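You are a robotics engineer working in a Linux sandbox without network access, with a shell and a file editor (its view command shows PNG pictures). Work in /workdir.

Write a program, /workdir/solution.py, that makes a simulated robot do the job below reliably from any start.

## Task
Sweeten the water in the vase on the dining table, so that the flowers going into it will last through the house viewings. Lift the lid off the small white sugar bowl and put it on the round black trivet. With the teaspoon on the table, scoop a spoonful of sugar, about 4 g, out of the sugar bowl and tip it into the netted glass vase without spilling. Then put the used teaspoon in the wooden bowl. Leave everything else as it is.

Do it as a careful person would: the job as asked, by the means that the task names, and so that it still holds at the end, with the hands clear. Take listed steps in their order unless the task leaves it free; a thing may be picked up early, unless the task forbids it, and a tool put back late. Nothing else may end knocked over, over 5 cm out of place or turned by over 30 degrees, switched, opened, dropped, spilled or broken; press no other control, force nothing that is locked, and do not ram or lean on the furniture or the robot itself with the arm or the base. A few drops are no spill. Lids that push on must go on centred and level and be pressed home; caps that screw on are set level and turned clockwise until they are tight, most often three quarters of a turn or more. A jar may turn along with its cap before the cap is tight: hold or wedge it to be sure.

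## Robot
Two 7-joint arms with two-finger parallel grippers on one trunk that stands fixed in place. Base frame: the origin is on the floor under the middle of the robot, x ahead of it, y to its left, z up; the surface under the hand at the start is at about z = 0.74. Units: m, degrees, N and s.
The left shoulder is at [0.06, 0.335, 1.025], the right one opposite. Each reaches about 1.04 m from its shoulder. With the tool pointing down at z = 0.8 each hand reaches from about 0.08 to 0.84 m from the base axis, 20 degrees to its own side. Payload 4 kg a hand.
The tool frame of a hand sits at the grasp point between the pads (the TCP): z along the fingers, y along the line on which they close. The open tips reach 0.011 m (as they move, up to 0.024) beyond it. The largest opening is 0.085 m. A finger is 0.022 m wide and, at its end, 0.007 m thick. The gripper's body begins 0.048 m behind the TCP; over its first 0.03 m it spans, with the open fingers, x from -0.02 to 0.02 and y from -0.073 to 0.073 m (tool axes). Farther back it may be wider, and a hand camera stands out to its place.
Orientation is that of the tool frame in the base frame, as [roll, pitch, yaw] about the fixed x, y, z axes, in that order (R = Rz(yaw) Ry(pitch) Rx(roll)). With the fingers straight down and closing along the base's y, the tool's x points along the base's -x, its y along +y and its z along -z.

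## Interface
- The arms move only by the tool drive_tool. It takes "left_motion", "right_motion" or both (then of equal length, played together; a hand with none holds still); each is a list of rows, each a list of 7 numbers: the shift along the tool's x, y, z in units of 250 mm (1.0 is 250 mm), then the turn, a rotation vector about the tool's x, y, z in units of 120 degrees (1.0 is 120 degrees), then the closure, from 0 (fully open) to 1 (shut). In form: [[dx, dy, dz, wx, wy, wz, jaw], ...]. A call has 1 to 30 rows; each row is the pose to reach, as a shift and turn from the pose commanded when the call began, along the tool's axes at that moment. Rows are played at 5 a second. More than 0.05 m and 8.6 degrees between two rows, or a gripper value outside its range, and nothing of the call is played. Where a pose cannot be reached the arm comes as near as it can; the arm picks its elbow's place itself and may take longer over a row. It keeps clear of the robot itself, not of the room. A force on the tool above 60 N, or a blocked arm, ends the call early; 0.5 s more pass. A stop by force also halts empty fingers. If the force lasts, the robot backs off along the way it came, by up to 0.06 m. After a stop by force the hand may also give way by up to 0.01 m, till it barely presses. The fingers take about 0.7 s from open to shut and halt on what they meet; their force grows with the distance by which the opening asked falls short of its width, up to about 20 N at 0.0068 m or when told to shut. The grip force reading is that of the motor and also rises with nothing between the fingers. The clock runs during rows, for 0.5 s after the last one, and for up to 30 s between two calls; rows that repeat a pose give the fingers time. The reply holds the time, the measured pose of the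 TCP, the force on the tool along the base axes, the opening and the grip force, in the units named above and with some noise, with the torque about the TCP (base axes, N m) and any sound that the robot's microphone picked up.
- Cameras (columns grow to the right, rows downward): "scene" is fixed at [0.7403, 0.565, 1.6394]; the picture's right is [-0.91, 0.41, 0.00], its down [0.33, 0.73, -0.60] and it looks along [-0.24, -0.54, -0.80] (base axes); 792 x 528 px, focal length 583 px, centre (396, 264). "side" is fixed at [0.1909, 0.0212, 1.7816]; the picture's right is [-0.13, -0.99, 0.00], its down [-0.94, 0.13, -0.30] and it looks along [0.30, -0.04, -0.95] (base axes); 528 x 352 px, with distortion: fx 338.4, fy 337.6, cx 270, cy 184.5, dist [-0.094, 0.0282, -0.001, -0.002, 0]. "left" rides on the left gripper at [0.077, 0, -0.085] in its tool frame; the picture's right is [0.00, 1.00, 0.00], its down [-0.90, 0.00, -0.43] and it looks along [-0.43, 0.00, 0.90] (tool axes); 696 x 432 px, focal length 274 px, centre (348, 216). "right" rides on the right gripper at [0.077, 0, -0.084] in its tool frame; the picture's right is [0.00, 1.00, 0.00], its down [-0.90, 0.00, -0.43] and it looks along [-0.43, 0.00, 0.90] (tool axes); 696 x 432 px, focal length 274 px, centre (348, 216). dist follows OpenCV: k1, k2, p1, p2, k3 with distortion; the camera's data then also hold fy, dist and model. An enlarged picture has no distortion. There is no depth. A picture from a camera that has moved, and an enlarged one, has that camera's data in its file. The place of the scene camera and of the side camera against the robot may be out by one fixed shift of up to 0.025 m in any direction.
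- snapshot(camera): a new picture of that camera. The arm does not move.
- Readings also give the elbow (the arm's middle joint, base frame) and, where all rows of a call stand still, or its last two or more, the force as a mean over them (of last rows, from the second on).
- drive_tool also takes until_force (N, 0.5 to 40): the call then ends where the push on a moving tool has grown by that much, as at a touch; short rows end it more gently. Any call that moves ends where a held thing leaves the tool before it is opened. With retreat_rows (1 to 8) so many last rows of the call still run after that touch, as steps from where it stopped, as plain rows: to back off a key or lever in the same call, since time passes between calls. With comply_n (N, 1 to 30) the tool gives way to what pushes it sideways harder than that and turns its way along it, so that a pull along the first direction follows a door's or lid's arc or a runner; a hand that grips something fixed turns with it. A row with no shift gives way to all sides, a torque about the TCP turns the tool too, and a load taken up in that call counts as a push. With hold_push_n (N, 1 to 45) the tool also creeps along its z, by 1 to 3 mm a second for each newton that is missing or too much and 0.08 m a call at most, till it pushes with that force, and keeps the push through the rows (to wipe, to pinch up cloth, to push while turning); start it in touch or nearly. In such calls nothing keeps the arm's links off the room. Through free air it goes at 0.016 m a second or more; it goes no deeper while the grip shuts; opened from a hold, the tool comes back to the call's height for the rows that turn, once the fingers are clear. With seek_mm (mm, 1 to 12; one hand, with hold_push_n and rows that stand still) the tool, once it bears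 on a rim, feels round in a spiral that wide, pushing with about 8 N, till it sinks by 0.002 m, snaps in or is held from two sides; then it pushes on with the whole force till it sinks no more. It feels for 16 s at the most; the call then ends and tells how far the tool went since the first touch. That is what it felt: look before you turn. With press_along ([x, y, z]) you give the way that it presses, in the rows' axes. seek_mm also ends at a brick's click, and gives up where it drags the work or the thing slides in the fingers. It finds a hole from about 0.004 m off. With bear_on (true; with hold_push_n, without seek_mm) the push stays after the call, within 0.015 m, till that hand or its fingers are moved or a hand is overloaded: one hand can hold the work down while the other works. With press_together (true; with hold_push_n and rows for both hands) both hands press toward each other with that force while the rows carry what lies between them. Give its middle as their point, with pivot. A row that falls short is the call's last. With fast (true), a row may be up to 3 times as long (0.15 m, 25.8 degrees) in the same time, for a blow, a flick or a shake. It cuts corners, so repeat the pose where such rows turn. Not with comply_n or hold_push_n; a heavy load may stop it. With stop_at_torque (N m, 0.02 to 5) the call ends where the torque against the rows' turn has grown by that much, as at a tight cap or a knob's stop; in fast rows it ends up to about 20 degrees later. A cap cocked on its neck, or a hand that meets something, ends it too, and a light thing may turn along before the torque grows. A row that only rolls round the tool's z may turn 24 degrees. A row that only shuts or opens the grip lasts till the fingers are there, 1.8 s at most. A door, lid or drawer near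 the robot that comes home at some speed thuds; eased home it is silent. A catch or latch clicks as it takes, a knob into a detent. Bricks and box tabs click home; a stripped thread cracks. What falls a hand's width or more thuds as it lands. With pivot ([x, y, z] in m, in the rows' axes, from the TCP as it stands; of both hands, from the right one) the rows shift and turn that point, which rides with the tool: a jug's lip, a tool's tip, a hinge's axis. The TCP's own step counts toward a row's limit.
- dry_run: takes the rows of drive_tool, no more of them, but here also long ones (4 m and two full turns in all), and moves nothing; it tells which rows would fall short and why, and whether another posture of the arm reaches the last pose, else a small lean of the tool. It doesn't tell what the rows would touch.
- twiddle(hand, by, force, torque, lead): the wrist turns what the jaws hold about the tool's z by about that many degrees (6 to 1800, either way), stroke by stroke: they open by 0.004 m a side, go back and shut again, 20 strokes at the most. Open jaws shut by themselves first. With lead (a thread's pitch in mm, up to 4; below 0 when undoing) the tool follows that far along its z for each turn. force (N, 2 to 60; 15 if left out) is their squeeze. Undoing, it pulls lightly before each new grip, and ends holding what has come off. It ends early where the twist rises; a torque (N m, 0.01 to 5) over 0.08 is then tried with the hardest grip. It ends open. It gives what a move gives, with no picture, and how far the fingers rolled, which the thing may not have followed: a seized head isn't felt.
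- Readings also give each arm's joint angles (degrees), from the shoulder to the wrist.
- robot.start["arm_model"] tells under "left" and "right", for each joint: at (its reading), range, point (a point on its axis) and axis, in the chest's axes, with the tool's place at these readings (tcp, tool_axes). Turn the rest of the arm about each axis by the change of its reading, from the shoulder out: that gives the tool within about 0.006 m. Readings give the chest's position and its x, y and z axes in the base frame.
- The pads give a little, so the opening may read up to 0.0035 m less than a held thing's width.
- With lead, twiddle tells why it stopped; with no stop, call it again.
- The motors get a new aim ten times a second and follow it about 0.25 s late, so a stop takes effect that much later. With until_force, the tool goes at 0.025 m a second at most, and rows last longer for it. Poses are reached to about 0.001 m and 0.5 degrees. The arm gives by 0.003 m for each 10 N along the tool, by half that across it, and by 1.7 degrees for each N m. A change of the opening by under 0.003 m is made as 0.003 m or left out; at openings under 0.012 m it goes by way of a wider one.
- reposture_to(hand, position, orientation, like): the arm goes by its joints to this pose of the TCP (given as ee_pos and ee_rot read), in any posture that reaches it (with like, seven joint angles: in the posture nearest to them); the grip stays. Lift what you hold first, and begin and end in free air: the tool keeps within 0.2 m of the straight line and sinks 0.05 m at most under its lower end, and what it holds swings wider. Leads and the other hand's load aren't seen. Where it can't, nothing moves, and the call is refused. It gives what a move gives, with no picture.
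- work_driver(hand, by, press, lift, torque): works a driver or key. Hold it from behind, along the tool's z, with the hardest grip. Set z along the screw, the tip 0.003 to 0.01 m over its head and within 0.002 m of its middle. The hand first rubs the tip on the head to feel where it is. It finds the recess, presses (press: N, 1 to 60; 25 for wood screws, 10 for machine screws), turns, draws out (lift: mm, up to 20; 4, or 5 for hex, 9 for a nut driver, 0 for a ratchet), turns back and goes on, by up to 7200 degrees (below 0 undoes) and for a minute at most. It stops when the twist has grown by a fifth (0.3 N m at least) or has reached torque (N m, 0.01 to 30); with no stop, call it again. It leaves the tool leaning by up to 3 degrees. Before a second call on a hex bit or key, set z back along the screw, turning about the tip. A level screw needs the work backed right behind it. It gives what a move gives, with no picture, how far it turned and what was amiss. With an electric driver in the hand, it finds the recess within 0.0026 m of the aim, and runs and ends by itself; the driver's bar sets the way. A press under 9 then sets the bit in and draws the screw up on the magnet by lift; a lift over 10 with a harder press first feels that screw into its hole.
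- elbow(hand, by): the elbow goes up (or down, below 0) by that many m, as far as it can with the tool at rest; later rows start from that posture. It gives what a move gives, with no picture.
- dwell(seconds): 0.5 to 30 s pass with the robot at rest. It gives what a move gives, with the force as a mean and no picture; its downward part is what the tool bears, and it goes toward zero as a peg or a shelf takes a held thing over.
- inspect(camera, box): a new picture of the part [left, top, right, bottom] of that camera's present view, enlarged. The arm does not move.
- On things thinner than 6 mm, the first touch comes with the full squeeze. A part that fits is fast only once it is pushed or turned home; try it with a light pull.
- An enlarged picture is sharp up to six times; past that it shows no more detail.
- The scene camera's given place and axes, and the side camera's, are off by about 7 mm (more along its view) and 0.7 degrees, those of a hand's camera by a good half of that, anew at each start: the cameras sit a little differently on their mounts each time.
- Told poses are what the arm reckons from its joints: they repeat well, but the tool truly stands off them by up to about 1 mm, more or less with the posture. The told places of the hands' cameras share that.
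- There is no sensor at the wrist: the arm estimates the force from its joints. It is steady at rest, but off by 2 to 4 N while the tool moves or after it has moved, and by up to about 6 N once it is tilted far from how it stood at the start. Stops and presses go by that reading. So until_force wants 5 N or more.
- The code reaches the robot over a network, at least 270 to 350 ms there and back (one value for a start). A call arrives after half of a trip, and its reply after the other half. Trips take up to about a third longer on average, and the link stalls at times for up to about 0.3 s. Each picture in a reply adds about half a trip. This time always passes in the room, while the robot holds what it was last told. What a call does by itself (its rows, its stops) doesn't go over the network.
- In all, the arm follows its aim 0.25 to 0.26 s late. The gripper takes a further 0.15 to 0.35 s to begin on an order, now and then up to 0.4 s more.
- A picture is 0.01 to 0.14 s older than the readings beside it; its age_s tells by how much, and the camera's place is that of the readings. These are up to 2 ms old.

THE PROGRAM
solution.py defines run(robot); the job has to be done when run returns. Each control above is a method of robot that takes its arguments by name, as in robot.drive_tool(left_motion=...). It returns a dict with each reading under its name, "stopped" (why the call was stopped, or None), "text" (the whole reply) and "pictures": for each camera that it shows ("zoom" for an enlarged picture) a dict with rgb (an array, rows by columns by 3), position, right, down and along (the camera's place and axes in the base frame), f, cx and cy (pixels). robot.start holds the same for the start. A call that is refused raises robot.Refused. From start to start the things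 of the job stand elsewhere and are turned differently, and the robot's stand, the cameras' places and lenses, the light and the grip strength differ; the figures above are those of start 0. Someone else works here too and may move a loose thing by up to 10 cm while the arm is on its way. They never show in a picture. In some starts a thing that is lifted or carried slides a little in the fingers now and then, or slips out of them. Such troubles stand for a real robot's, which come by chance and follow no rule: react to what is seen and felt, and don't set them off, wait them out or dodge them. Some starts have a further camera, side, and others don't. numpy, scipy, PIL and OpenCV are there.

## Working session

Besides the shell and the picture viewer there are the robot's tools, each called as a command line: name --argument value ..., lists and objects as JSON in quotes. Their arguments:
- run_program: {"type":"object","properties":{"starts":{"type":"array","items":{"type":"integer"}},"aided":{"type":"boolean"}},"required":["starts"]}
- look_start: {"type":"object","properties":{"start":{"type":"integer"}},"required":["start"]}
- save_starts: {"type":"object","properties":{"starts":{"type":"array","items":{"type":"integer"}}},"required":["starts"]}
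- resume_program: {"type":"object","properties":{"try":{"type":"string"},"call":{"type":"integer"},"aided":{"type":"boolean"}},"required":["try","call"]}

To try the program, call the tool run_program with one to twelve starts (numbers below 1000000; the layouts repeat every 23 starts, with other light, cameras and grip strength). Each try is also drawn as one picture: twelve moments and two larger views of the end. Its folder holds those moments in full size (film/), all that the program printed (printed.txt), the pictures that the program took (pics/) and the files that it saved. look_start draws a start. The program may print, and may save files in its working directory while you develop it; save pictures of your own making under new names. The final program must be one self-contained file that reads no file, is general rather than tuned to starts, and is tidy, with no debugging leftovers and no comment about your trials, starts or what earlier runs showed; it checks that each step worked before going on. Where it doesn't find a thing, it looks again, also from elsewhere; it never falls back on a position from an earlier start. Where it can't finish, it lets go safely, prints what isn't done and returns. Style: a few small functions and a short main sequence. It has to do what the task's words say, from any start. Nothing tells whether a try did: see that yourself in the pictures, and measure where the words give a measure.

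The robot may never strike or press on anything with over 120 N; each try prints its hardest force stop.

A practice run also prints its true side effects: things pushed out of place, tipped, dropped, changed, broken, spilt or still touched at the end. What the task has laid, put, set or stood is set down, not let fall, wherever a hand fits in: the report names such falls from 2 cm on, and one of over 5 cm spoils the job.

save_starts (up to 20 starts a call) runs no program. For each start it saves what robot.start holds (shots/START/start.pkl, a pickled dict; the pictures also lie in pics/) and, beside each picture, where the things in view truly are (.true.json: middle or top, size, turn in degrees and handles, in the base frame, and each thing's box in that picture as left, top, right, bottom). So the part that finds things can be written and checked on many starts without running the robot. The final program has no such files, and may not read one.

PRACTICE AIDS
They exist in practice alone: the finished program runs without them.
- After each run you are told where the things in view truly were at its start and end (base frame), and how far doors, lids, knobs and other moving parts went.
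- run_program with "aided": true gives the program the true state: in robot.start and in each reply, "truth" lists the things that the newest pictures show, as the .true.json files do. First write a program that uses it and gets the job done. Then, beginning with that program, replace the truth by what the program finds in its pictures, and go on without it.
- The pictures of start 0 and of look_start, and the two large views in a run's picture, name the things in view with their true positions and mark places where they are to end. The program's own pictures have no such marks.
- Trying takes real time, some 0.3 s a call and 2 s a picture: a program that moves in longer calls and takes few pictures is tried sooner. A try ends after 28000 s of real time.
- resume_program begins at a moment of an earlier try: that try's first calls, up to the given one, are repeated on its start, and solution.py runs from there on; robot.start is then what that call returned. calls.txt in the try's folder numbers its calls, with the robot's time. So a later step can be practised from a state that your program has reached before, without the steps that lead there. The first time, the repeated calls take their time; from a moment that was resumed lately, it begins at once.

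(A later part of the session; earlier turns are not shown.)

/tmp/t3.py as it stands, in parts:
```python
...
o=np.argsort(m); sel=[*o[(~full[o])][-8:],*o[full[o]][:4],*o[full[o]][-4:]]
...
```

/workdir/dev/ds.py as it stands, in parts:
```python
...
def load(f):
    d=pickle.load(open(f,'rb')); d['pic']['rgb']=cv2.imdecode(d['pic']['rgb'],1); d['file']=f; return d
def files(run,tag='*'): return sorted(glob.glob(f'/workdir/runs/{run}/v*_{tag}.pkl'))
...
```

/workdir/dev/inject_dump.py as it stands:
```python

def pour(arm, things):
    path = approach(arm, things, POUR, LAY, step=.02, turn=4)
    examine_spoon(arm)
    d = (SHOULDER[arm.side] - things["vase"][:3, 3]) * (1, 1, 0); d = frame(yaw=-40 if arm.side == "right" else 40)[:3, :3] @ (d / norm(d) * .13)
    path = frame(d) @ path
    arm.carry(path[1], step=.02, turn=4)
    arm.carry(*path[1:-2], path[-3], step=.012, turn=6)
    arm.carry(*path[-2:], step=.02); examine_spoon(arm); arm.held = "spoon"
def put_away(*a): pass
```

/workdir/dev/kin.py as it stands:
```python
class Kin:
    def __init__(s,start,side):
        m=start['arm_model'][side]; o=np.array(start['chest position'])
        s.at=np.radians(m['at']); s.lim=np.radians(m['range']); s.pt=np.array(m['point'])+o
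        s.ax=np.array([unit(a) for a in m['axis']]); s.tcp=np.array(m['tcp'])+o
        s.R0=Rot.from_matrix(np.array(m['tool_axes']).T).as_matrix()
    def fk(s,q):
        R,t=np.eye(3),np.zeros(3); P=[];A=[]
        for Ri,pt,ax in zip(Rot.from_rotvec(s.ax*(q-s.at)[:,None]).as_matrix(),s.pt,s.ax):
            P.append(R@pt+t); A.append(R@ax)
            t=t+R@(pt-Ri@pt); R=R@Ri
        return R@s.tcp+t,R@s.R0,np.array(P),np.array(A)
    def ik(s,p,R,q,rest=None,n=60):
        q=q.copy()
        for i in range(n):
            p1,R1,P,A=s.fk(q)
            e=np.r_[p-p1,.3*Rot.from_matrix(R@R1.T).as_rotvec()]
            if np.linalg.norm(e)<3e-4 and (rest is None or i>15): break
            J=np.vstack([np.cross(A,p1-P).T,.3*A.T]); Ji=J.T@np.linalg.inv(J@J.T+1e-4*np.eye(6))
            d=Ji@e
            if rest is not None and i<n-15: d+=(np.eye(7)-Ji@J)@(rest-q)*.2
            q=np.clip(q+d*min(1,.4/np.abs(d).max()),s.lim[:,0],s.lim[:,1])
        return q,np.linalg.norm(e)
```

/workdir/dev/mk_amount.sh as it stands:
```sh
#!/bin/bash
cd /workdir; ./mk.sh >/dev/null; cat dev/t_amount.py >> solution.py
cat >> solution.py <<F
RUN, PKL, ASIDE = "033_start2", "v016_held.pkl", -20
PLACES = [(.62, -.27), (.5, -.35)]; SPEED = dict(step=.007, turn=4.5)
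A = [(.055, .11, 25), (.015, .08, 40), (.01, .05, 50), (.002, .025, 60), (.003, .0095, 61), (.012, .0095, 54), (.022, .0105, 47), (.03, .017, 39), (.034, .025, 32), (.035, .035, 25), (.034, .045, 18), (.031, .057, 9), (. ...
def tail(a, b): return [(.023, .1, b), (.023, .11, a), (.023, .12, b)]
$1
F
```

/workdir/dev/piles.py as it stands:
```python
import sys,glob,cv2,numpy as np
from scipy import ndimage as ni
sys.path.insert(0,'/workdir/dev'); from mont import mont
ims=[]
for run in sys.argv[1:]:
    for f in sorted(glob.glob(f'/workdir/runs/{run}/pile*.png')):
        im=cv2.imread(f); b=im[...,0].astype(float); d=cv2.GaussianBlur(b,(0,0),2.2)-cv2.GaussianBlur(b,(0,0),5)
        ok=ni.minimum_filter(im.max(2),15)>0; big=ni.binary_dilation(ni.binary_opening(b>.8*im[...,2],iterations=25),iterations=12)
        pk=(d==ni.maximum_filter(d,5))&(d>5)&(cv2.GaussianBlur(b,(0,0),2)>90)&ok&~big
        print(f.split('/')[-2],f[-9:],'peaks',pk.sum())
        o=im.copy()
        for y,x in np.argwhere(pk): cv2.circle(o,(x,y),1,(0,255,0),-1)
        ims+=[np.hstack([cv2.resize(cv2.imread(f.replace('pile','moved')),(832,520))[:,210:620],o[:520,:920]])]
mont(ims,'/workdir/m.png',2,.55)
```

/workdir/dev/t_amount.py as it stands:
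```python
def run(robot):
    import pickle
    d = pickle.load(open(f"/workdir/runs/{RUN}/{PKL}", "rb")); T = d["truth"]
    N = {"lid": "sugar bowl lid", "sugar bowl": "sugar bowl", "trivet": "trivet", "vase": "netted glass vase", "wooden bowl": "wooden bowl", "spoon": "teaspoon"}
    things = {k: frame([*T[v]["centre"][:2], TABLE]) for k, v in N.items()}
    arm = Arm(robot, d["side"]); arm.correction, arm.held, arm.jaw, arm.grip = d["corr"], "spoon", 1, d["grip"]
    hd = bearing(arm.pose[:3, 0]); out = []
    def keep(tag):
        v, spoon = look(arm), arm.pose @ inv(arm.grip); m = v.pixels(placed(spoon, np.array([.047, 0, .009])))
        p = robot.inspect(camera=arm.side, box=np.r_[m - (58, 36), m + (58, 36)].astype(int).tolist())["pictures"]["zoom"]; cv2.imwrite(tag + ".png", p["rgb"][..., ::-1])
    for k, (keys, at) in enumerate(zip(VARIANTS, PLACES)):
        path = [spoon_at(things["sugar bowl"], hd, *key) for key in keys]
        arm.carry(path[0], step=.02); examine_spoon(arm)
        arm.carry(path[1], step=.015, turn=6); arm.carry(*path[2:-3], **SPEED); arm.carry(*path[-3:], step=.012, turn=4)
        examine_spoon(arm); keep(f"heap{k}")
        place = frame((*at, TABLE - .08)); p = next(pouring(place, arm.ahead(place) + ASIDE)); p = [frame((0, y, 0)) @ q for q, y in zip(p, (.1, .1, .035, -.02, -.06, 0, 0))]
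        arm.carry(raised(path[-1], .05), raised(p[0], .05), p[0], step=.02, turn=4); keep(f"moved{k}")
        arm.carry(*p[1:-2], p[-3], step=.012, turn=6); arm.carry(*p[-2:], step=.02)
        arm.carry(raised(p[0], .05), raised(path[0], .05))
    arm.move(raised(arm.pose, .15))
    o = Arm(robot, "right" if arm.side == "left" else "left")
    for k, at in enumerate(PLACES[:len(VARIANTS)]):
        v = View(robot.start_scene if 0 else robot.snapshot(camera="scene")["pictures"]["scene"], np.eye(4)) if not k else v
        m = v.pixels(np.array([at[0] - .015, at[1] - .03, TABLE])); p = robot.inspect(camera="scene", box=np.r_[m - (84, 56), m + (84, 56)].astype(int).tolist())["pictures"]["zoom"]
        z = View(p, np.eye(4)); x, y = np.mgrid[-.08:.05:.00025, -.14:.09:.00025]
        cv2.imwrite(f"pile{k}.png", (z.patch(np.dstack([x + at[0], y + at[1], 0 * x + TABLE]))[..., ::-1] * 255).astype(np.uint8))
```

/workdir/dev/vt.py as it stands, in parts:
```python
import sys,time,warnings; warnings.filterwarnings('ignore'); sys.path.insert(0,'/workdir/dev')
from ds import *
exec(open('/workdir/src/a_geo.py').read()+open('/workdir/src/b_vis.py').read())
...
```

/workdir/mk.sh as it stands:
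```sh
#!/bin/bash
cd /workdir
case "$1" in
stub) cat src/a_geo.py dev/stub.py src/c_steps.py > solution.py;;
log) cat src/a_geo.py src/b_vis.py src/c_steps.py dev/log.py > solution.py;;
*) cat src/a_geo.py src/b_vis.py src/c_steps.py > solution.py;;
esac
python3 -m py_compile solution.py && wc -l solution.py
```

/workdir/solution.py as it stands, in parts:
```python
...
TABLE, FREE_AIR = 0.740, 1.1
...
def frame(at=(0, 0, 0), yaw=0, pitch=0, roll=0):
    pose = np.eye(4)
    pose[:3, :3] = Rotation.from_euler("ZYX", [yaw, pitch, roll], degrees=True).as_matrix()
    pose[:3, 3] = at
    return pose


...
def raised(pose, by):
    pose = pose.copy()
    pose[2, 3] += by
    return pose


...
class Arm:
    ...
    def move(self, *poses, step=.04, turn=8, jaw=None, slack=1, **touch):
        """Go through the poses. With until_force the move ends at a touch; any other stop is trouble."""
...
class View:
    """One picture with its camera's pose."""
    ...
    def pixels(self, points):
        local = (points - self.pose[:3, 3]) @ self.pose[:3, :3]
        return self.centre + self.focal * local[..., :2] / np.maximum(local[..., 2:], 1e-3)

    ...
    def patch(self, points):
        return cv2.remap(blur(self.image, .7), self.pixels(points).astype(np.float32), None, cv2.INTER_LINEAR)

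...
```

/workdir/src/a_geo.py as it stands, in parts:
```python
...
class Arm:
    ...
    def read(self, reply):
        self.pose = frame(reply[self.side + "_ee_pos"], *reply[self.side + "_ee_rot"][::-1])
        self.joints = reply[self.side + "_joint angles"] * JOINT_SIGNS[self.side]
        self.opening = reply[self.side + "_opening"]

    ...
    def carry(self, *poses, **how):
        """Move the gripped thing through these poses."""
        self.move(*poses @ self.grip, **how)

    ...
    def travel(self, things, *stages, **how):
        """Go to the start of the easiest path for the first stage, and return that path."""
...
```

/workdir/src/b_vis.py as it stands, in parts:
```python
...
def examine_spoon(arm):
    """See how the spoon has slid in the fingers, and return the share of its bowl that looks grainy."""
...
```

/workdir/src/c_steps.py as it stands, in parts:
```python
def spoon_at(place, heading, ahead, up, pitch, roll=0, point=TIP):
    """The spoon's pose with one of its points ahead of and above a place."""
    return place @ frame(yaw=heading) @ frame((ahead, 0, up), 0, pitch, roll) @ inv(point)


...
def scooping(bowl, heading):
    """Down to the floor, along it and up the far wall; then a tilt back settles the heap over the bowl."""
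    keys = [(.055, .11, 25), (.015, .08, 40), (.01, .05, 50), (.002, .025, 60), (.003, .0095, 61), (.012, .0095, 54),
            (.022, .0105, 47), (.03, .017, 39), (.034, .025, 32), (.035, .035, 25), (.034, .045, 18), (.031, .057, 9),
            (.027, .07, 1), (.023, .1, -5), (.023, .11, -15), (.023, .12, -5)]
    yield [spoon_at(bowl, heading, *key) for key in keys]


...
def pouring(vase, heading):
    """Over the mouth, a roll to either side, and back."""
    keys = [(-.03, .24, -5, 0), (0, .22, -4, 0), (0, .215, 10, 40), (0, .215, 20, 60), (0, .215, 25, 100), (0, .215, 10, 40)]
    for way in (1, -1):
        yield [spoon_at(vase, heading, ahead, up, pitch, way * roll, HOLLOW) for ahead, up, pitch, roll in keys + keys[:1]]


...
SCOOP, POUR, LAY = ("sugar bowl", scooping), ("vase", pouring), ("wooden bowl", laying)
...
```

resume_program --try "033_start2" --call 49

```text
start 2: the program crashed; ended at 163 s after 5 calls; force stops 0; side effects: tea spoon is still touched; picture: runs/036_start2/film.png
truly, at the start (base frame, m): sugar bowl lid middle [0.63, -0.05, 0.816], turned -90.0 degrees; trivet middle [0.62, 0.22, 0.749], turned -90.0 degrees; teaspoon middle [0.373, -0.421, 0.747], turned -110.0 degrees; sugar bowl middle [0.63, -0.05, 0.772], turned -90.0 degrees; netted glass vase middle [0.894, -0.101, 0.839], turned 21.0 degrees; wooden bowl middle [0.331, 0.044, 0.798], turned 141.0 degrees; checked place mat middle [0.361, 0.034, 0.741], its own corners [[0.213, 0.261, 0.742], [0.214, -0.181, 0.742], [0.506, -0.188, 0.742], [0.505, 0.254, 0.742]], 100% lying open; salt shaker middle [0.45, 0.4, 0.784], turned -90.0 degrees
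truly, at the end (base frame, m): sugar bowl lid middle [0.62, 0.22, 0.776], turned -57.0 degrees; trivet middle [0.62, 0.22, 0.749], turned -90.0 degrees; teaspoon middle [0.615, -0.018, 0.837], turned -66.0 degrees; sugar bowl middle [0.63, -0.05, 0.772], turned -90.0 degrees; netted glass vase middle [0.894, -0.101, 0.839], turned 21.0 degrees; wooden bowl middle [0.331, 0.044, 0.798], turned 141.0 degrees; checked place mat middle [0.361, 0.034, 0.741], its own corners [[0.213, 0.261, 0.742], [0.214, -0.181, 0.742], [0.506, -0.188, 0.742], [0.505, 0.254, 0.742]], 100% lying open
Traceback (most recent call last):
  File "solution.py", line 758, in run
    arm.carry(path[1], step=.015, turn=6); arm.carry(*path[2:-3], **SPEED); arm.carry(*path[-3:], step=.012, turn=4)
                                           ~~~~~~~~~^^^^^^^^^^^^^^^^^^^^^^
  File "solution.py", line 195, in carry
    self.move(*poses @ self.grip, **how)
    ~~~~~~~~~^^^^^^^^^^^^^^^^^^^^^^^^^^^
  File "solution.py", line 191, in move
    raise Trouble(reply["stopped"] or "the arm fell short of its aim")
<run_path>.Trouble: the arm fell short of its aim
```

```bash
cd /workdir && dev/mk_amount.sh "VARIANTS = [A + tail(-15, -5)]; SPEED = dict(step=.02, turn=8.5)"
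```

```text
(no output)
```

resume_program --try "033_start2" --call 49

```text
start 2: the program ran to its end; ended at 190 s after 19 calls; force stops 0; side effects: spilled 4 ml or g; tea spoon is still touched; something was spilt; picture: runs/037_start2/film.png
truly, at the start (base frame, m): sugar bowl lid middle [0.63, -0.05, 0.816], turned -90.0 degrees; trivet middle [0.62, 0.22, 0.749], turned -90.0 degrees; teaspoon middle [0.373, -0.421, 0.747], turned -110.0 degrees; sugar bowl middle [0.63, -0.05, 0.772], turned -90.0 degrees; netted glass vase middle [0.894, -0.101, 0.839], turned 21.0 degrees; wooden bowl middle [0.331, 0.044, 0.798], turned 141.0 degrees; checked place mat middle [0.361, 0.034, 0.741], its own corners [[0.213, 0.261, 0.742], [0.214, -0.181, 0.742], [0.506, -0.188, 0.742], [0.505, 0.254, 0.742]], 100% lying open; salt shaker middle [0.45, 0.4, 0.784], turned -90.0 degrees
truly, at the end (base frame, m): sugar bowl lid middle [0.62, 0.22, 0.776], turned -57.0 degrees; trivet middle [0.62, 0.22, 0.749], turned -90.0 degrees; teaspoon middle [0.627, -0.042, 1.077], turned -63.0 degrees; sugar bowl middle [0.63, -0.05, 0.772], turned -90.0 degrees; netted glass vase middle [0.894, -0.101, 0.839], turned 21.0 degrees; wooden bowl middle [0.331, 0.044, 0.798], turned 141.0 degrees; checked place mat middle [0.361, 0.034, 0.741], its own corners [[0.213, 0.261, 0.742], [0.214, -0.181, 0.742], [0.506, -0.188, 0.742], [0.505, 0.254, 0.742]], 100% lying open
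```

```bash
cd /workdir && python3 dev/piles.py '03[5-9]_start2'
```

```text
035_start2 pile0.png peaks 362
037_start2 pile0.png peaks 329
```

View /workdir/m.png

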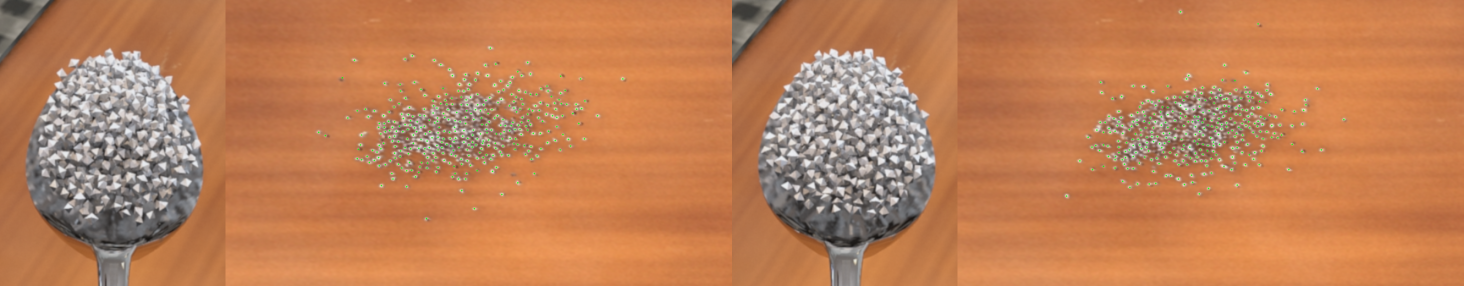

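```bash
cd /workdir && python3 - <<'E'
s=open('dev/t_amount.py').read()
s=s.replace('''        path = [spoon_at(things["sugar bowl"], hd, *key) for key in keys]
        arm.carry(path[0], step=.02); examine_spoon(arm)
''','''        path = arm.travel(things, ("sugar bowl", lambda b, h: [[spoon_at(b, h, *key) for key in keys]])); examine_spoon(arm)
''').replace("(.1, .1, .035, -.02, -.06, 0, 0)","(.12, .12, .06, -.05, -.09, 0, 0)")
open('dev/t_amount.py','w').write(s)
E
dev/mk_amount.sh "VARIANTS = [[(.055, .11, 25), (.005, .08, 50), (-.006, .05, 64), (-.011, .025, 72), (-.01, .0095, 72), (-.004, .009, 66)] + A[4:] + tail(-15, -5)]"
```

```text
(no output)
```

resume_program --try "033_start2" --call 49

```text
start 2: the program ran to its end; ended at 200 s after 20 calls; force stops 0; side effects: spilled 5 ml or g; tea spoon is still touched; something was spilt; picture: runs/038_start2/film.png
truly, at the start (base frame, m): sugar bowl lid middle [0.63, -0.05, 0.816], turned -90.0 degrees; trivet middle [0.62, 0.22, 0.749], turned -90.0 degrees; teaspoon middle [0.373, -0.421, 0.747], turned -110.0 degrees; sugar bowl middle [0.63, -0.05, 0.772], turned -90.0 degrees; netted glass vase middle [0.894, -0.101, 0.839], turned 21.0 degrees; wooden bowl middle [0.331, 0.044, 0.798], turned 141.0 degrees; checked place mat middle [0.361, 0.034, 0.741], its own corners [[0.213, 0.261, 0.742], [0.214, -0.181, 0.742], [0.506, -0.188, 0.742], [0.505, 0.254, 0.742]], 100% lying open; salt shaker middle [0.45, 0.4, 0.784], turned -90.0 degrees
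truly, at the end (base frame, m): sugar bowl lid middle [0.62, 0.22, 0.776], turned -57.0 degrees; trivet middle [0.62, 0.22, 0.749], turned -90.0 degrees; teaspoon middle [0.633, -0.041, 1.077], turned -104.0 degrees; sugar bowl middle [0.63, -0.05, 0.772], turned -90.0 degrees; netted glass vase middle [0.894, -0.101, 0.839], turned 21.0 degrees; wooden bowl middle [0.331, 0.044, 0.798], turned 141.0 degrees
```

```bash
cd /workdir && dev/mk_amount.sh "VARIANTS = [A[:7] + [(.026, .014, 44), (.018, .035, 52), (.004, .03, 60)] + A[4:] + tail(-15, -5)]"
```

```text
(no output)
```

resume_program --try "033_start2" --call 49

```text
start 2: the program ran to its end; ended at 197 s after 20 calls; force stops 0; side effects: spilled 4 ml or g; tea spoon is still touched; something was spilt; picture: runs/039_start2/film.png
truly, at the start (base frame, m): sugar bowl lid middle [0.63, -0.05, 0.816], turned -90.0 degrees; trivet middle [0.62, 0.22, 0.749], turned -90.0 degrees; teaspoon middle [0.373, -0.421, 0.747], turned -110.0 degrees; sugar bowl middle [0.63, -0.05, 0.772], turned -90.0 degrees; netted glass vase middle [0.894, -0.101, 0.839], turned 21.0 degrees; wooden bowl middle [0.331, 0.044, 0.798], turned 141.0 degrees; checked place mat middle [0.361, 0.034, 0.741], its own corners [[0.213, 0.261, 0.742], [0.214, -0.181, 0.742], [0.506, -0.188, 0.742], [0.505, 0.254, 0.742]], 100% lying open; salt shaker middle [0.45, 0.4, 0.784], turned -90.0 degrees
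truly, at the end (base frame, m): sugar bowl lid middle [0.62, 0.22, 0.776], turned -57.0 degrees; trivet middle [0.62, 0.22, 0.749], turned -90.0 degrees; teaspoon middle [0.627, -0.042, 1.077], turned -64.0 degrees; sugar bowl middle [0.63, -0.05, 0.772], turned -90.0 degrees; netted glass vase middle [0.894, -0.101, 0.839], turned 21.0 degrees; wooden bowl middle [0.331, 0.044, 0.798], turned 141.0 degrees; checked place mat middle [0.361, 0.034, 0.741], its own corners [[0.213, 0.261, 0.742], [0.214, -0.181, 0.742], [0.506, -0.188, 0.742], [0.505, 0.254, 0.742]], 100% lying open
```

```bash
cd /workdir && dev/mk_amount.sh "VARIANTS = [A + tail(-15, -5)]"
```

```text
(no output)
```

resume_program --try "033_start2" --call 49

```text
start 2: the program ran to its end; ended at 194 s after 19 calls; force stops 0; side effects: spilled 4 ml or g; tea spoon is still touched; something was spilt; picture: runs/040_start2/film.png
truly, at the start (base frame, m): sugar bowl lid middle [0.63, -0.05, 0.816], turned -90.0 degrees; trivet middle [0.62, 0.22, 0.749], turned -90.0 degrees; teaspoon middle [0.373, -0.421, 0.747], turned -110.0 degrees; sugar bowl middle [0.63, -0.05, 0.772], turned -90.0 degrees; netted glass vase middle [0.894, -0.101, 0.839], turned 21.0 degrees; wooden bowl middle [0.331, 0.044, 0.798], turned 141.0 degrees; checked place mat middle [0.361, 0.034, 0.741], its own corners [[0.213, 0.261, 0.742], [0.214, -0.181, 0.742], [0.506, -0.188, 0.742], [0.505, 0.254, 0.742]], 100% lying open; salt shaker middle [0.45, 0.4, 0.784], turned -90.0 degrees
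truly, at the end (base frame, m): sugar bowl lid middle [0.62, 0.22, 0.776], turned -57.0 degrees; trivet middle [0.62, 0.22, 0.749], turned -90.0 degrees; teaspoon middle [0.625, -0.042, 1.077], turned -63.0 degrees; sugar bowl middle [0.63, -0.05, 0.772], turned -90.0 degrees; netted glass vase middle [0.894, -0.101, 0.839], turned 21.0 degrees; wooden bowl middle [0.331, 0.044, 0.798], turned 141.0 degrees; checked place mat middle [0.361, 0.034, 0.741], its own corners [[0.213, 0.261, 0.742], [0.214, -0.181, 0.742], [0.506, -0.188, 0.742], [0.505, 0.254, 0.742]], 100% lying open
```

```bash
cd /workdir && python3 dev/piles.py '03[8-9]_start2' '04?_start2'
```

```text
038_start2 pile0.png peaks 548
039_start2 pile0.png peaks 425
040_start2 pile0.png peaks 431
```

View /workdir/m.png

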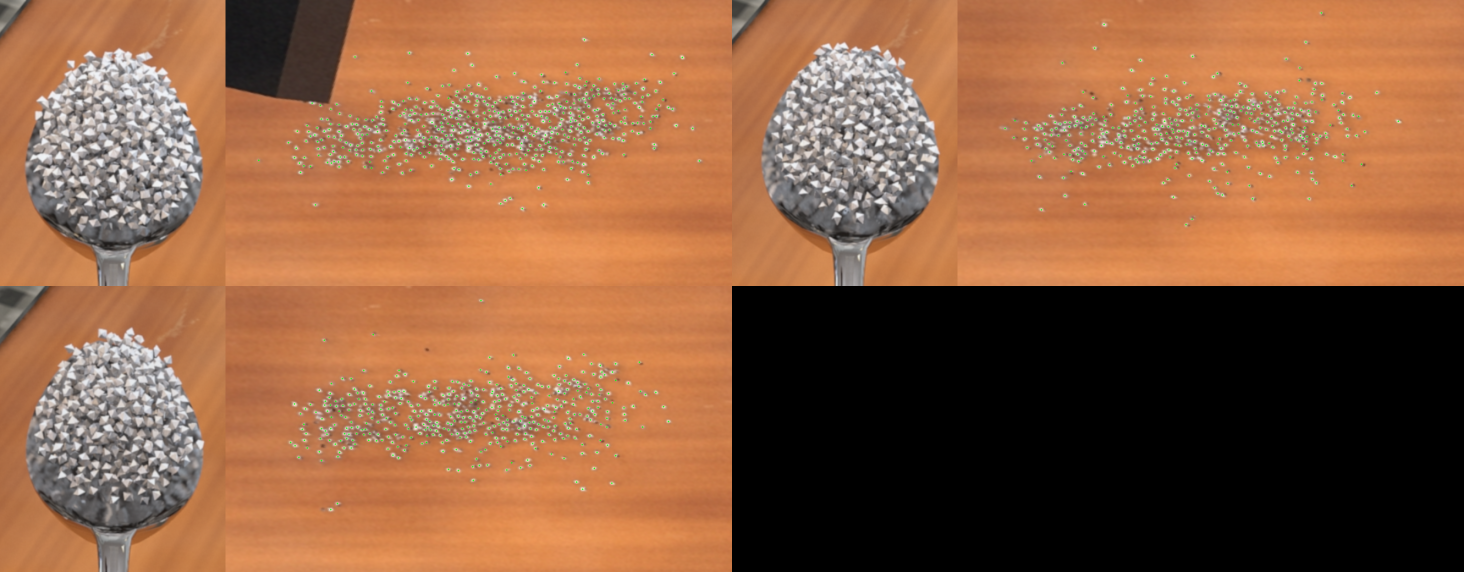

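```bash
cd /workdir; python3 - <<'E'
s=open('src/c_steps.py').read()
a=s.index("    keys = [(.055, .11, 25)"); b=s.index("    yield [spoon_at(bowl, heading, *key) for key in keys]",a)
s=s[:a]+'''    keys = [(.055, .11, 25), (.012, .08, 44), (.002, .05, 57), (-.004, .025, 65), (-.003, .0095, 66), (.012, .0095, 54),
            (.022, .0105, 47), (.03, .017, 39), (.034, .025, 32), (.035, .035, 25), (.034, .045, 18), (.031, .057, 9),
            (.027, .07, 1), (.023, .1, -5), (.023, .11, -15), (.023, .12, -5)]
'''+s[b:]
open('src/c_steps.py','w').write(s)
E
time python3 dev/sim.py -a | cut -c1-170
```

```text
0/0 {'err': 0, 'cpu': 11.9, 'ease': (0.4, 'spoon'), 'm': (16, 5, 'scoop<sweeten'), 'e': (1.16, 'scoop<sweeten')} [] 0 
1/0 {'err': 0, 'cpu': 7.4, 'ease': (0.58, 'spoon'), 'm': (22, 4, 'scoop<sweeten'), 'e': (1.16, 'fingers<close_on<take_spoon')} [] 0 
2/0 {'err': 0, 'cpu': 4.5, 'ease': (0.65, 'spoon'), 'm': (23, 5, 'scoop<sweeten'), 'e': (1.14, 'fingers<close_on<take_spoon')} [] 0 
3/0 {'cpu': 5.1, 'ease': (0.73, 'spoon'), 'm': (22, 7, 'fingers<close_on<take_spoon'), 'e': (1.18, 'scoop<sweeten'), 'err': 0} [] 0 
4/0 {'cpu': 6.9, 'ease': (0.84, 'spoon'), 'm': (27, 7, 'scoop<sweeten'), 'e': (1.17, 'take_spoon<sweeten'), 'err': 0} [] 0 
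5/0 {'cpu': 7.9, 'ease': (0.3, 'spoon'), 'm': (12, 7, 'fingers<close_on<take_spoon'), 'e': (1.15, 'scoop<sweeten'), 'err': 0} [] 0 
6/0 {'err': 0, 'cpu': 10.3, 'ease': (-0.81, 'spoon'), 'm': (3, 4, 'scoop<sweeten'), 'e': (1.12, 'scoop<sweeten')} [] 0 
7/0 {'err': 0, 'cpu': 6.9, 'ease': (0.62, 'spoon'), 'm': (22, 4, 'scoop<sweeten'), 'e': (1.16, 'take_spoon<sweeten')} [] 0 
8/0 {'cpu': 5.1, 'ease': (0.71, 'spoon'), 'm': (24, 4, 'travel<approach<scoop'), 'e': (1.14, 'scoop<sweeten'), 'err': 0} [] 0 
9/0 {'err': 0, 'cpu': 9.7, 'ease': (0.38, 'sugar bowl'), 'm': (14, 7, 'scoop<sweeten'), 'e': (1.16, 'take_spoon<sweeten')} [] 0 
10/0 {'cpu': 10.3, 'ease': (0.55, 'spoon'), 'm': (23, 4, 'travel<approach<scoop'), 'e': (1.12, 'scoop<sweeten'), 'err': 0} [] 0 
11/0 {'cpu': 10.5, 'ease': (0.74, 'sugar bowl'), 'm': (24, 7, 'fingers<close_on<take_spoon'), 'e': (1.17, 'scoop<sweeten'), 'err': 0} [] 0 
12/0 {'cpu': 7.0, 'ease': (0.76, 'spoon'), 'm': (26, 7, 'take_spoon<sweeten'), 'e': (1.16, 'take_spoon<sweeten'), 'err': 0} [] 0 
13/0 {'cpu': 12.8, 'ease': (0.17, 'spoon'), 'm': (7, 5, 'scoop<sweeten'), 'e': (1.06, 'scoop<sweeten'), 'err': 0} [] 0 
14/0 {'cpu': 3.6, 'ease': (0.62, 'spoon'), 'm': (22, 4, 'scoop<sweeten'), 'e': (1.17, 'pour<sweeten'), 'err': 0} [] 0 
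15/0 {'cpu': 7.2, 'ease': (0.85, 'spoon'), 'm': (31, 7, 'take_spoon<sweeten'), 'e': (1.16, 'scoop<sweeten'), 'err': 0} [] 0 
16/0 {'cpu': 4.7, 'ease': (0.68, 'spoon'), 'm': (31, 4, 'fingers<release<move_lid'), 'e': (1.13, 'scoop<sweeten'), 'err': 0} [] 0 
17/0 {'err': 0, 'cpu': 6.4, 'ease': (0.75, 'sugar bowl'), 'm': (7, 7, 'pour<sweeten'), 'e': (1.17, 'scoop<sweeten')} [] 0 
18/0 {'err': 0, 'cpu': 5.5, 'ease': (0.79, 'sugar bowl'), 'm': (28, 6, 'travel<approach<scoop'), 'e': (1.15, 'take_spoon<sweeten')} [] 0 
19/0 {'err': 0, 'cpu': 5.6, 'ease': (0.76, 'spoon'), 'm': (23, 7, 'take_spoon<sweeten'), 'e': (1.18, 'take_spoon<sweeten')} [] 0 
20/0 {'err': 0, 'cpu': 10.8, 'ease': (0.63, 'spoon'), 'm': (20, 7, 'take_spoon<sweeten'), 'e': (1.18, 'scoop<sweeten')} [] 0 
21/0 {'err': 0, 'cpu': 7.7, 'ease': (0.68, 'spoon'), 'm': (26, 6, 'scoop<sweeten'), 'e': (1.18, 'scoop<sweeten')} [] 0 
22/0 {'err': 0, 'cpu': 7.5, 'ease': (0.62, 'spoon'), 'm': (21, 4, 'scoop<sweeten'), 'e': (1.17, 'take_spoon<sweeten')} [] 0 
n 23 troubled 0 margin pct [ 3.  8. 22.] elbow [1.06 1.12 1.16] ease [-0.81  0.32  0.65] parks 5.48
real	1m36.339s
user	3m1.281s
sys	0m1.968s
```

```bash
cd /workdir && python3 dev/sim.py -v 6 | grep -vE "move_lid|let_go" | cut -c1-190; python3 dev/sim.py -v 17 | grep -vE "move_lid|let_go" | tail -22 | cut -c1-190
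```

```text
6/0 {'err': 0, 'cpu': 10.9, 'ease': (-0.81, 'spoon'), 'm': (3, 4, 'scoop<sweeten'), 'e': (1.12, 'scoop<sweeten')} [] 0 
   ease lid 1.00 at [0.73 0.05] hd -23 ahead -23 swing False z [1.25 1.25 1.07 1.03 0.89] hds [0, -12, -23] cpu 0.3
   ease trivet 1.00 at [0.72 0.32] hd -1 ahead -1 swing False z [0.87 1.03 1.03 1.03 0.85] hds [-23, -12, -1] cpu 0.1
   ease spoon 0.93 at [ 0.47 -0.3 ] hd -64 ahead 5 swing False z [1.25 1.25 1.03 0.86 0.82] hds [0, -33, -64] cpu 0.4
r [ -9  34  18 110 -16  38  83] [  5  32   0 111   0  37  69] travel<approach<turn_spoon<take_spoon<sweeten
r [ -7  38  16 112 -19  32  85] [  5  37   0 112   0  31  69] turn_spoon<take_spoon<sweeten
r [ -7  40  15 112 -19  30  86] [  5  39   0 113   0  28  69] turn_spoon<take_spoon<sweeten
r [-11  41  22 112 -28  32  67] [  5  39   0 113   0  28  42] turn_spoon<take_spoon<sweeten
r [-14  36  26 110 -24  39  64] [  5  33   0 111   0  36  42] release<turn_spoon<take_spoon<sweeten
r [-22  17  36  80 -10  86  50] [ 5 14  0 81  0 86 42] swing<park<turn_spoon<take_spoon<sweeten
r [-22 -17  -1  90  11  79 -23] [-22 -17   0  90  11  79 -22] swing<park<turn_spoon<take_spoon<sweeten
   ease spoon -0.81 at [ 0.47 -0.3 ] hd -37 ahead -57 swing False z [1.25 1.25 1.03 0.94 0.81] hds [0, 44, -37] cpu 1.8
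l [  88  -65 -140  100  -15  -24  -34] [-70  57   0 100 -45 -42  18] travel<approach<take_spoon<sweeten
l [  85  -64 -139  104  -17  -27  -34] [-72  57   0 104 -44 -45  15] take_spoon<sweeten
l [  86  -69 -140  103  -18  -29  -36] [-72  61   0 103 -42 -47  12] take_spoon<sweeten
l [  86  -70 -141  102  -19  -30  -36] [-72  63   0 102 -41 -48  11] take_spoon<sweeten
l [  86  -69 -140  103  -18  -29  -35] [-72  61   0 103 -42 -47  12] take_spoon<sweeten
l [  88  -69 -140   98  -17  -26  -35] [-70  62   0  98 -42 -44  15] take_spoon<sweeten
l [  88  -70 -141   98  -18  -27  -35] [-70  63   0  98 -42 -45  14] take_spoon<sweeten
l [  88  -67 -140   99  -16  -25  -34] [-70  59   0  99 -44 -43  17] take_spoon<sweeten
   ease sugar bowl -0.81 at [0.73 0.05] hd -3 ahead -23 swing False z [0.79 0.91 0.91 0.91 0.91] hds [-37, -18, -3] cpu 0.6
l [ 138  -42 -156   86   -3   23  -23] [-31  40   0  86  36  27 -57] travel<approach<scoop<sweeten
l [ 148  -46 -165   66   -7   54  -17] [-28  45   0  66   8  54 -29] scoop<sweeten
l [ 117  -58 -141  112  -18  -29  -31] [-40  52   0 113 -45 -47  13] scoop<sweeten
l [ 113  -58 -137  116  -22  -34  -30] [-42  50   0 116 -44 -54  11] scoop<sweeten
l [ 113  -58 -137  116  -22  -34  -30] [-42  50   0 116 -44 -54  11] scoop<sweeten
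   ease vase 0.72 at [0.9  0.05] hd 1 ahead -19 swing False z [0.86 1.   1.   1.   0.99] hds [-3, -1, 1] cpu 0.4
l [ 121  -53 -129   88  -21   -5  -23] [-34  44   0  89 -70 -34  50] travel<approach<pour<sweeten
l [ 123  -75 -118   45   15   50   25] [-42  66   0  45  79  70   4] pour<sweeten
l [ 121  -53 -129   88  -21   -5  -24] [-34  44   0  89 -70 -34  50] pour<sweeten
   ease wooden bowl 1.00 at [ 0.44 -0.06] hd -6 ahead -46 swing False z [0.99 1.01 1.01 1.01 0.95] hds [1, -3, -6] cpu 0.1
l [  88  -34 -125   97  -19   45  -29] [-60  25   0  98  24  47 -69] travel<approach<put_away
l [  94  -42 -135  105  -28   28  -24] [-60  35   0 106  36  31 -83] put_away
l [  91  -38 -129  103  -24   36  -26] [-60  30   0 103  30  37 -76] release<put_away
l [  88  -34 -125   98  -19   45  -29] [-60  25   0  98  25  46 -69] put_away
l [  85  -26 -119   79  -11   69  -31] [-60  18   0  79  19  70 -58] swing<park<put_away
l [ 22 -17   1  90 -11  79  23] [ 22 -17   0  90 -11  79  22] swing<park<put_away
n 1 troubled 0 margin pct [3. 3. 3.] elbow [1.12 1.12 1.12] ease [-0.81 -0.81 -0.81] parks 5.00
r [ -37   67    2   81   69   65 -144] [ -35   66    0   82 -109  -66   35] take_spoon<sweeten
r [ -35   66    3   81   70   63 -143] [ -33   66    0   82 -107  -65   36] take_spoon<sweeten
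r [ -35   68    3   81   71   62 -144] [ -33   68    0   81 -106  -64   35] take_spoon<sweeten
r [ -35   64    3   82   70   63 -141] [ -33   64    0   82 -107  -65   37] take_spoon<sweeten
   ease sugar bowl 0.75 at [0.63 0.  ] hd 80 ahead 30 swing False z [0.79 0.91 0.91 0.91 0.91] hds [57, 70, 80] cpu 0.6
r [ 14  42  -3  81  46  52 -96] [ 12  42   0  81  43  51 -94] travel<approach<scoop<sweeten
r [ 27  44 -15  71  28  63 -77] [ 19  43   0  70  16  60 -69] scoop<sweeten
r [ -16   60   23   92   63   44 -138] [  -1   57    0   93 -100  -60   36] scoop<sweeten
r [ -20   59   26   93   64   49 -139] [ -4  56   0  93 -99 -66  34] scoop<sweeten
r [ -20   59   26   93   64   49 -139] [ -4  56   0  93 -99 -66  34] scoop<sweeten
   ease vase 0.97 at [ 0.93 -0.04] hd 39 ahead 19 swing False z [0.86 1.   1.   1.   0.99] hds [80, 60, 39] cpu 0.4
r [ -11   51   27   80   94   17 -127] [  5  48   0  80 -76 -32  58] travel<approach<pour<sweeten
r [  18   50    8   84   32  -32 -141] [  23   50    0   84   30  -30 -133] pour<sweeten
r [ -20   58   49   79   73    3 -120] [  5  48   0  80 -76 -32  58] pour<sweeten
   ease wooden bowl 0.97 at [ 0.44 -0.01] hd 81 ahead 41 swing False z [0.99 1.01 1.01 1.01 0.95] hds [39, 64, 81] cpu 0.1
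r [ 17  19  10 107  22  43 -69] [ 25  19   0 107  26  44 -73] travel<approach<put_away
r [ 14  32  14 115  27  23 -79] [ 25  31   0 115  42  27 -92] put_away
r [ 16  25  11 112  25  32 -75] [ 25  25   0 112  33  34 -81] release<put_away
r [ 18  19   9 107  22  43 -70] [ 25  19   0 107  26  44 -73] put_away
r [ 19  11   7  88  18  69 -60] [ 25  11   0  88  19  69 -60] swing<park<put_away
r [-22 -17  -1  90  11  79 -23] [-22 -17   0  90  11  79 -22] swing<park<put_away
n 1 troubled 0 margin pct [7. 7. 7.] elbow [1.17 1.17 1.17] ease [0.75 0.75 0.75] parks 6.00
```

```bash
cd /workdir && sed -i 's/(.012, .08, 44), (.002, .05, 57), (-.004, .025, 65), (-.003, .0095, 66)/(.015, .08, 40), (.004, .05, 50), (-.003, .025, 60), (-.003, .0095, 63)/' src/c_steps.py && time python3 dev/sim.py -a 0 5 6 9 13 17 1 10| cut -c1-170; python3 - <<'E'
s=open('/workdir/dev/inject_dump.py').read()
s=s[:s.index("    d = (SH")]+'''    c = things["sugar bowl"][:3, 3]; place = frame((c[0] - .01, c[1] - .2, TABLE - .08)); at = place[:2, 3]; things["dump"] = place
    def plan(pl, h):
        for p in pouring(pl, h): yield [frame((0, y, 0)) @ q for q, y in zip(p, (.12, .12, .06, -.05, -.09, 0, 0))]
    path = arm.travel(things, ("dump", plan), step=.02, turn=4)
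    arm.carry(*path[1:-2], path[-3], step=.012, turn=6)
    arm.carry(*path[-2:], step=.02); arm.held = "spoon"; arm.move(raised(arm.pose, .1), slack=9)
    try: arm.travel(things, LAY)
    except Trouble: pass
    robot = arm.robot._r
    v = View(robot.snapshot(camera="scene")["pictures"]["scene"], np.eye(4))
    m = v.pixels(np.array([at[0], at[1], TABLE])); p = robot.inspect(camera="scene", box=np.r_[m - (96, 64), m + (96, 64)].astype(int).tolist())["pictures"]["zoom"]
    z = View(p, np.eye(4)); x, y = np.mgrid[-.08:.08:.00025, -.14:.14:.00025]
    cv2.imwrite("pile0.png", (z.patch(np.dstack([x + at[0], y + at[1], 0 * x + TABLE]))[..., ::-1] * 255).astype(np.uint8))
def put_away(*a): pass
'''
open('/workdir/dev/inject_dump.py','w').write(s)
s=open('/workdir/dev/piles.py').read()
s=s.replace("cv2.resize(cv2.imread(f.replace('pile','moved')),(832,520))[:,210:620],o[:520,:920]","cv2.resize(load(files(f.split('/')[-2],'grip')[-1])['pic']['rgb'][...,::-1],(1024,640))[:,300:720],o").replace("from mont import mont","from ds import *").replace(",2,.55)",",2,.45)")
open('/workdir/dev/piles.py','w').write(s)
E
./mk.sh log; cat dev/inject_dump.py >> solution.py
```

```text
0/0 {'err': 0, 'cpu': 13.2, 'ease': (0.62, 'spoon'), 'm': (24, 5, 'scoop<sweeten'), 'e': (1.16, 'take_spoon<sweeten')} [] 0 
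5/0 {'cpu': 8.7, 'ease': (0.3, 'spoon'), 'm': (12, 7, 'fingers<close_on<take_spoon'), 'e': (1.15, 'scoop<sweeten'), 'err': 0} [] 0 
6/0 {'err': 0, 'cpu': 9.2, 'ease': (0.44, 'spoon'), 'm': (21, 4, 'scoop<sweeten'), 'e': (1.12, 'travel<approach<pour')} [] 0 
9/0 {'err': 0, 'cpu': 8.8, 'ease': (0.61, 'spoon'), 'm': (20, 4, 'scoop<sweeten'), 'e': (1.17, 'pour<sweeten')} [] 0 
13/0 {'cpu': 12.2, 'ease': (0.11, 'spoon'), 'm': (7, 5, 'scoop<sweeten'), 'e': (1.04, 'scoop<sweeten'), 'err': 0} [] 0 
17/0 {'err': 0, 'cpu': 7.0, 'ease': (0.71, 'sugar bowl'), 'm': (30, 4, 'fingers<release<put_away'), 'e': (1.15, 'scoop<sweeten')} [] 0 
1/0 {'err': 0, 'cpu': 5.6, 'ease': (0.81, 'spoon'), 'm': (26, 7, 'take_spoon<sweeten'), 'e': (1.16, 'fingers<close_on<take_spoon')} [] 0 
10/0 {'cpu': 8.4, 'ease': (0.49, 'spoon'), 'm': (19, 4, 'take_spoon<sweeten'), 'e': (1.15, 'pour<sweeten'), 'err': 0} [] 0 
n 8 troubled 0 margin pct [ 7.  10.5 20.5] elbow [1.04 1.1  1.15] ease [0.11 0.24 0.55] parks 5.62
815 solution.py
real	0m40.301s
user	1m14.553s
sys	0m1.044s
```

run_program --starts '[6,0,9,12,18,22]' --aided true

```text
start 6: the program ran to its end; ended at 224 s after 79 calls; force stops 0; side effects: spilled 5 ml or g; tea spoon is still touched; something was spilt; picture: runs/041_start6/film.png
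truly, at the start (base frame, m): sugar bowl lid middle [0.73, 0.05, 0.816], turned -90.0 degrees; trivet middle [0.72, 0.32, 0.749], turned -90.0 degrees; teaspoon middle [0.472, -0.302, 0.747], turned -64.0 degrees; sugar bowl middle [0.73, 0.05, 0.772], turned -90.0 degrees; netted glass vase middle [0.896, 0.054, 0.839], turned -44.0 degrees; wooden bowl middle [0.441, -0.064, 0.798], turned -47.0 degrees; checked place mat middle [0.461, 0.134, 0.741], its own corners [[0.312, 0.361, 0.742], [0.314, -0.081, 0.742], [0.606, -0.088, 0.742], [0.605, 0.354, 0.742]], 100% lying open
truly, at the end (base frame, m): sugar bowl lid middle [0.721, 0.32, 0.776], turned -69.0 degrees; trivet middle [0.72, 0.32, 0.749], turned -90.0 degrees; teaspoon middle [0.427, -0.048, 0.91], turned -46.0 degrees; sugar bowl middle [0.73, 0.05, 0.772], turned -90.0 degrees; netted glass vase middle [0.896, 0.054, 0.839], turned -44.0 degrees; wooden bowl middle [0.441, -0.064, 0.798], turned -47.0 degrees; checked place mat middle [0.461, 0.134, 0.741], its own corners [[0.312, 0.361, 0.742], [0.314, -0.081, 0.742], [0.606, -0.088, 0.742], [0.605, 0.354, 0.742]], 100% lying open

start 0: the program ran to its end; ended at 431 s after 139 calls; force stops 0; side effects: spilled 4 ml or g; tea spoon is still touched; something was spilt; picture: runs/041_start0/film.png
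truly, at the start (base frame, m): sugar bowl lid middle [0.68, 0.0, 0.816], turned -90.0 degrees; trivet middle [0.67, 0.27, 0.749], turned -90.0 degrees; teaspoon middle [0.401, -0.253, 0.747], turned 1.0 degrees; sugar bowl middle [0.68, 0.0, 0.772], turned -90.0 degrees; netted glass vase middle [0.819, -0.003, 0.839], turned -174.0 degrees; wooden bowl middle [0.398, 0.125, 0.798], turned 171.0 degrees; checked place mat middle [0.411, 0.084, 0.741], its own corners [[0.263, 0.311, 0.742], [0.264, -0.131, 0.742], [0.556, -0.138, 0.742], [0.555, 0.304, 0.742]], 100% lying open; salt shaker middle [0.5, 0.45, 0.784], turned -90.0 degrees
truly, at the end (base frame, m): sugar bowl lid middle [0.671, 0.269, 0.776], turned -25.0 degrees; trivet middle [0.67, 0.27, 0.749], turned -90.0 degrees; teaspoon middle [0.374, 0.108, 0.917], turned 40.0 degrees; sugar bowl middle [0.68, 0.0, 0.772], turned -90.0 degrees; netted glass vase middle [0.819, -0.003, 0.839], turned -174.0 degrees; wooden bowl middle [0.398, 0.125, 0.798], turned 171.0 degrees; checked place mat middle [0.411, 0.084, 0.741], its own corners [[0.263, 0.311, 0.742], [0.264, -0.131, 0.742], [0.556, -0.138, 0.742], [0.555, 0.304, 0.742]], 100% lying open; salt shaker middle [0.5, 0.45, 0.784], turned -90.0 degrees
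127 Trouble: the fingers missed the spoon
262 Trouble: the spoon slipped out

start 9: the program ran to its end; ended at 222 s after 78 calls; force stops 0; side effects: spilled 4 ml or g; tea spoon is still touched; something was spilt; picture: runs/041_start9/film.png
truly, at the start (base frame, m): sugar bowl lid middle [0.63, -0.1, 0.816], turned -90.0 degrees; trivet middle [0.62, 0.17, 0.749], turned -90.0 degrees; teaspoon middle [0.493, -0.299, 0.747], turned -174.0 degrees; sugar bowl middle [0.63, -0.1, 0.772], turned -90.0 degrees; netted glass vase middle [0.826, -0.163, 0.839], turned 89.0 degrees; wooden bowl middle [0.329, -0.042, 0.798], turned 10.0 degrees; salt shaker middle [0.45, 0.35, 0.784], turned -90.0 degrees; checked place mat middle [0.361, -0.016, 0.741], its own corners [[0.212, 0.211, 0.742], [0.214, -0.231, 0.742], [0.506, -0.238, 0.742], [0.505, 0.204, 0.742]], 100% lying open
truly, at the end (base frame, m): sugar bowl lid middle [0.621, 0.169, 0.776], turned -69.0 degrees; trivet middle [0.62, 0.17, 0.749], turned -90.0 degrees; teaspoon middle [0.307, -0.05, 0.912], turned 16.0 degrees; sugar bowl middle [0.63, -0.1, 0.772], turned -90.0 degrees; netted glass vase middle [0.826, -0.163, 0.839], turned 89.0 degrees; wooden bowl middle [0.329, -0.042, 0.798], turned 10.0 degrees; checked place mat middle [0.361, -0.016, 0.741], its own corners [[0.212, 0.211, 0.742], [0.214, -0.231, 0.742], [0.506, -0.238, 0.743], [0.505, 0.204, 0.742]], 100% lying open

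start 12: the program ran to its end; ended at 218 s after 77 calls; force stops 0; side effects: spilled 4 ml or g; tea spoon is still touched; something was spilt; picture: runs/041_start12/film.png
truly, at the start (base frame, m): sugar bowl lid middle [0.63, 0.0, 0.816], turned -90.0 degrees; trivet middle [0.62, 0.27, 0.749], turned -90.0 degrees; teaspoon middle [0.566, -0.329, 0.747], turned -51.0 degrees; sugar bowl middle [0.63, 0.0, 0.772], turned -90.0 degrees; netted glass vase middle [0.897, -0.005, 0.839], turned -48.0 degrees; wooden bowl middle [0.398, -0.082, 0.798], turned -159.0 degrees; checked place mat middle [0.361, 0.084, 0.741], its own corners [[0.213, 0.311, 0.742], [0.214, -0.131, 0.742], [0.506, -0.138, 0.742], [0.505, 0.304, 0.742]], 100% lying open; salt shaker middle [0.45, 0.45, 0.784], turned -90.0 degrees
truly, at the end (base frame, m): sugar bowl lid middle [0.621, 0.27, 0.776], turned -46.0 degrees; trivet middle [0.62, 0.27, 0.749], turned -90.0 degrees; teaspoon middle [0.387, -0.072, 0.91], turned -41.0 degrees; sugar bowl middle [0.63, 0.0, 0.772], turned -90.0 degrees; netted glass vase middle [0.897, -0.005, 0.839], turned -48.0 degrees; wooden bowl middle [0.398, -0.082, 0.798], turned -159.0 degrees; checked place mat middle [0.361, 0.084, 0.741], its own corners [[0.213, 0.311, 0.742], [0.214, -0.131, 0.742], [0.506, -0.138, 0.742], [0.505, 0.304, 0.742]], 100% lying open

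start 18: the program ran to its end; ended at 214 s after 78 calls; force stops 0; side effects: spilled 5 ml or g; tea spoon is still touched; something was spilt; picture: runs/041_start18/film.png
truly, at the start (base frame, m): sugar bowl lid middle [0.63, -0.05, 0.816], turned -90.0 degrees; trivet middle [0.62, 0.22, 0.749], turned -90.0 degrees; teaspoon middle [0.61, -0.235, 0.747], turned -40.0 degrees; sugar bowl middle [0.63, -0.05, 0.772], turned -90.0 degrees; netted glass vase middle [0.983, -0.054, 0.839], turned -102.0 degrees; wooden bowl middle [0.292, -0.083, 0.798], turned -5.0 degrees; salt shaker middle [0.45, 0.4, 0.784], turned -90.0 degrees; checked place mat middle [0.361, 0.034, 0.741], its own corners [[0.213, 0.261, 0.742], [0.214, -0.181, 0.742], [0.506, -0.188, 0.742], [0.505, 0.254, 0.742]], 100% lying open
truly, at the end (base frame, m): sugar bowl lid middle [0.619, 0.22, 0.776], turned -57.0 degrees; trivet middle [0.62, 0.22, 0.749], turned -90.0 degrees; teaspoon middle [0.31, -0.094, 0.911], turned 148.0 degrees; sugar bowl middle [0.63, -0.05, 0.772], turned -90.0 degrees; netted glass vase middle [0.983, -0.054, 0.839], turned -102.0 degrees; wooden bowl middle [0.292, -0.083, 0.798], turned -5.0 degrees; checked place mat middle [0.361, 0.034, 0.741], its own corners [[0.213, 0.261, 0.742], [0.214, -0.181, 0.742], [0.506, -0.188, 0.742], [0.505, 0.254, 0.742]], 100% lying open

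start 22: the program ran to its end; ended at 234 s after 78 calls; force stops 0; side effects: spilled 4 ml or g; tea spoon is still touched; something was spilt; picture: runs/041_start22/film.png
truly, at the start (base frame, m): sugar bowl lid middle [0.63, -0.05, 0.816], turned -90.0 degrees; trivet middle [0.62, 0.22, 0.749], turned -90.0 degrees; teaspoon middle [0.442, -0.285, 0.747], turned 56.0 degrees; sugar bowl middle [0.63, -0.05, 0.772], turned -90.0 degrees; netted glass vase middle [0.832, -0.073, 0.839], turned -29.0 degrees; wooden bowl middle [0.347, 0.016, 0.798], turned -143.0 degrees; checked place mat middle [0.361, 0.034, 0.741], its own corners [[0.213, 0.261, 0.742], [0.214, -0.181, 0.742], [0.506, -0.188, 0.742], [0.505, 0.254, 0.742]], 100% lying open; salt shaker middle [0.45, 0.4, 0.784], turned -90.0 degrees
truly, at the end (base frame, m): sugar bowl lid middle [0.621, 0.219, 0.776], turned -54.0 degrees; trivet middle [0.62, 0.22, 0.749], turned -90.0 degrees; teaspoon middle [0.327, 0.007, 0.912], turned 33.0 degrees; sugar bowl middle [0.63, -0.05, 0.772], turned -90.0 degrees; netted glass vase middle [0.832, -0.073, 0.839], turned -29.0 degrees; wooden bowl middle [0.347, 0.016, 0.798], turned -143.0 degrees; checked place mat middle [0.361, 0.034, 0.741], its own corners [[0.213, 0.261, 0.742], [0.214, -0.181, 0.742], [0.506, -0.188, 0.742], [0.505, 0.254, 0.742]], 100% lying open
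```

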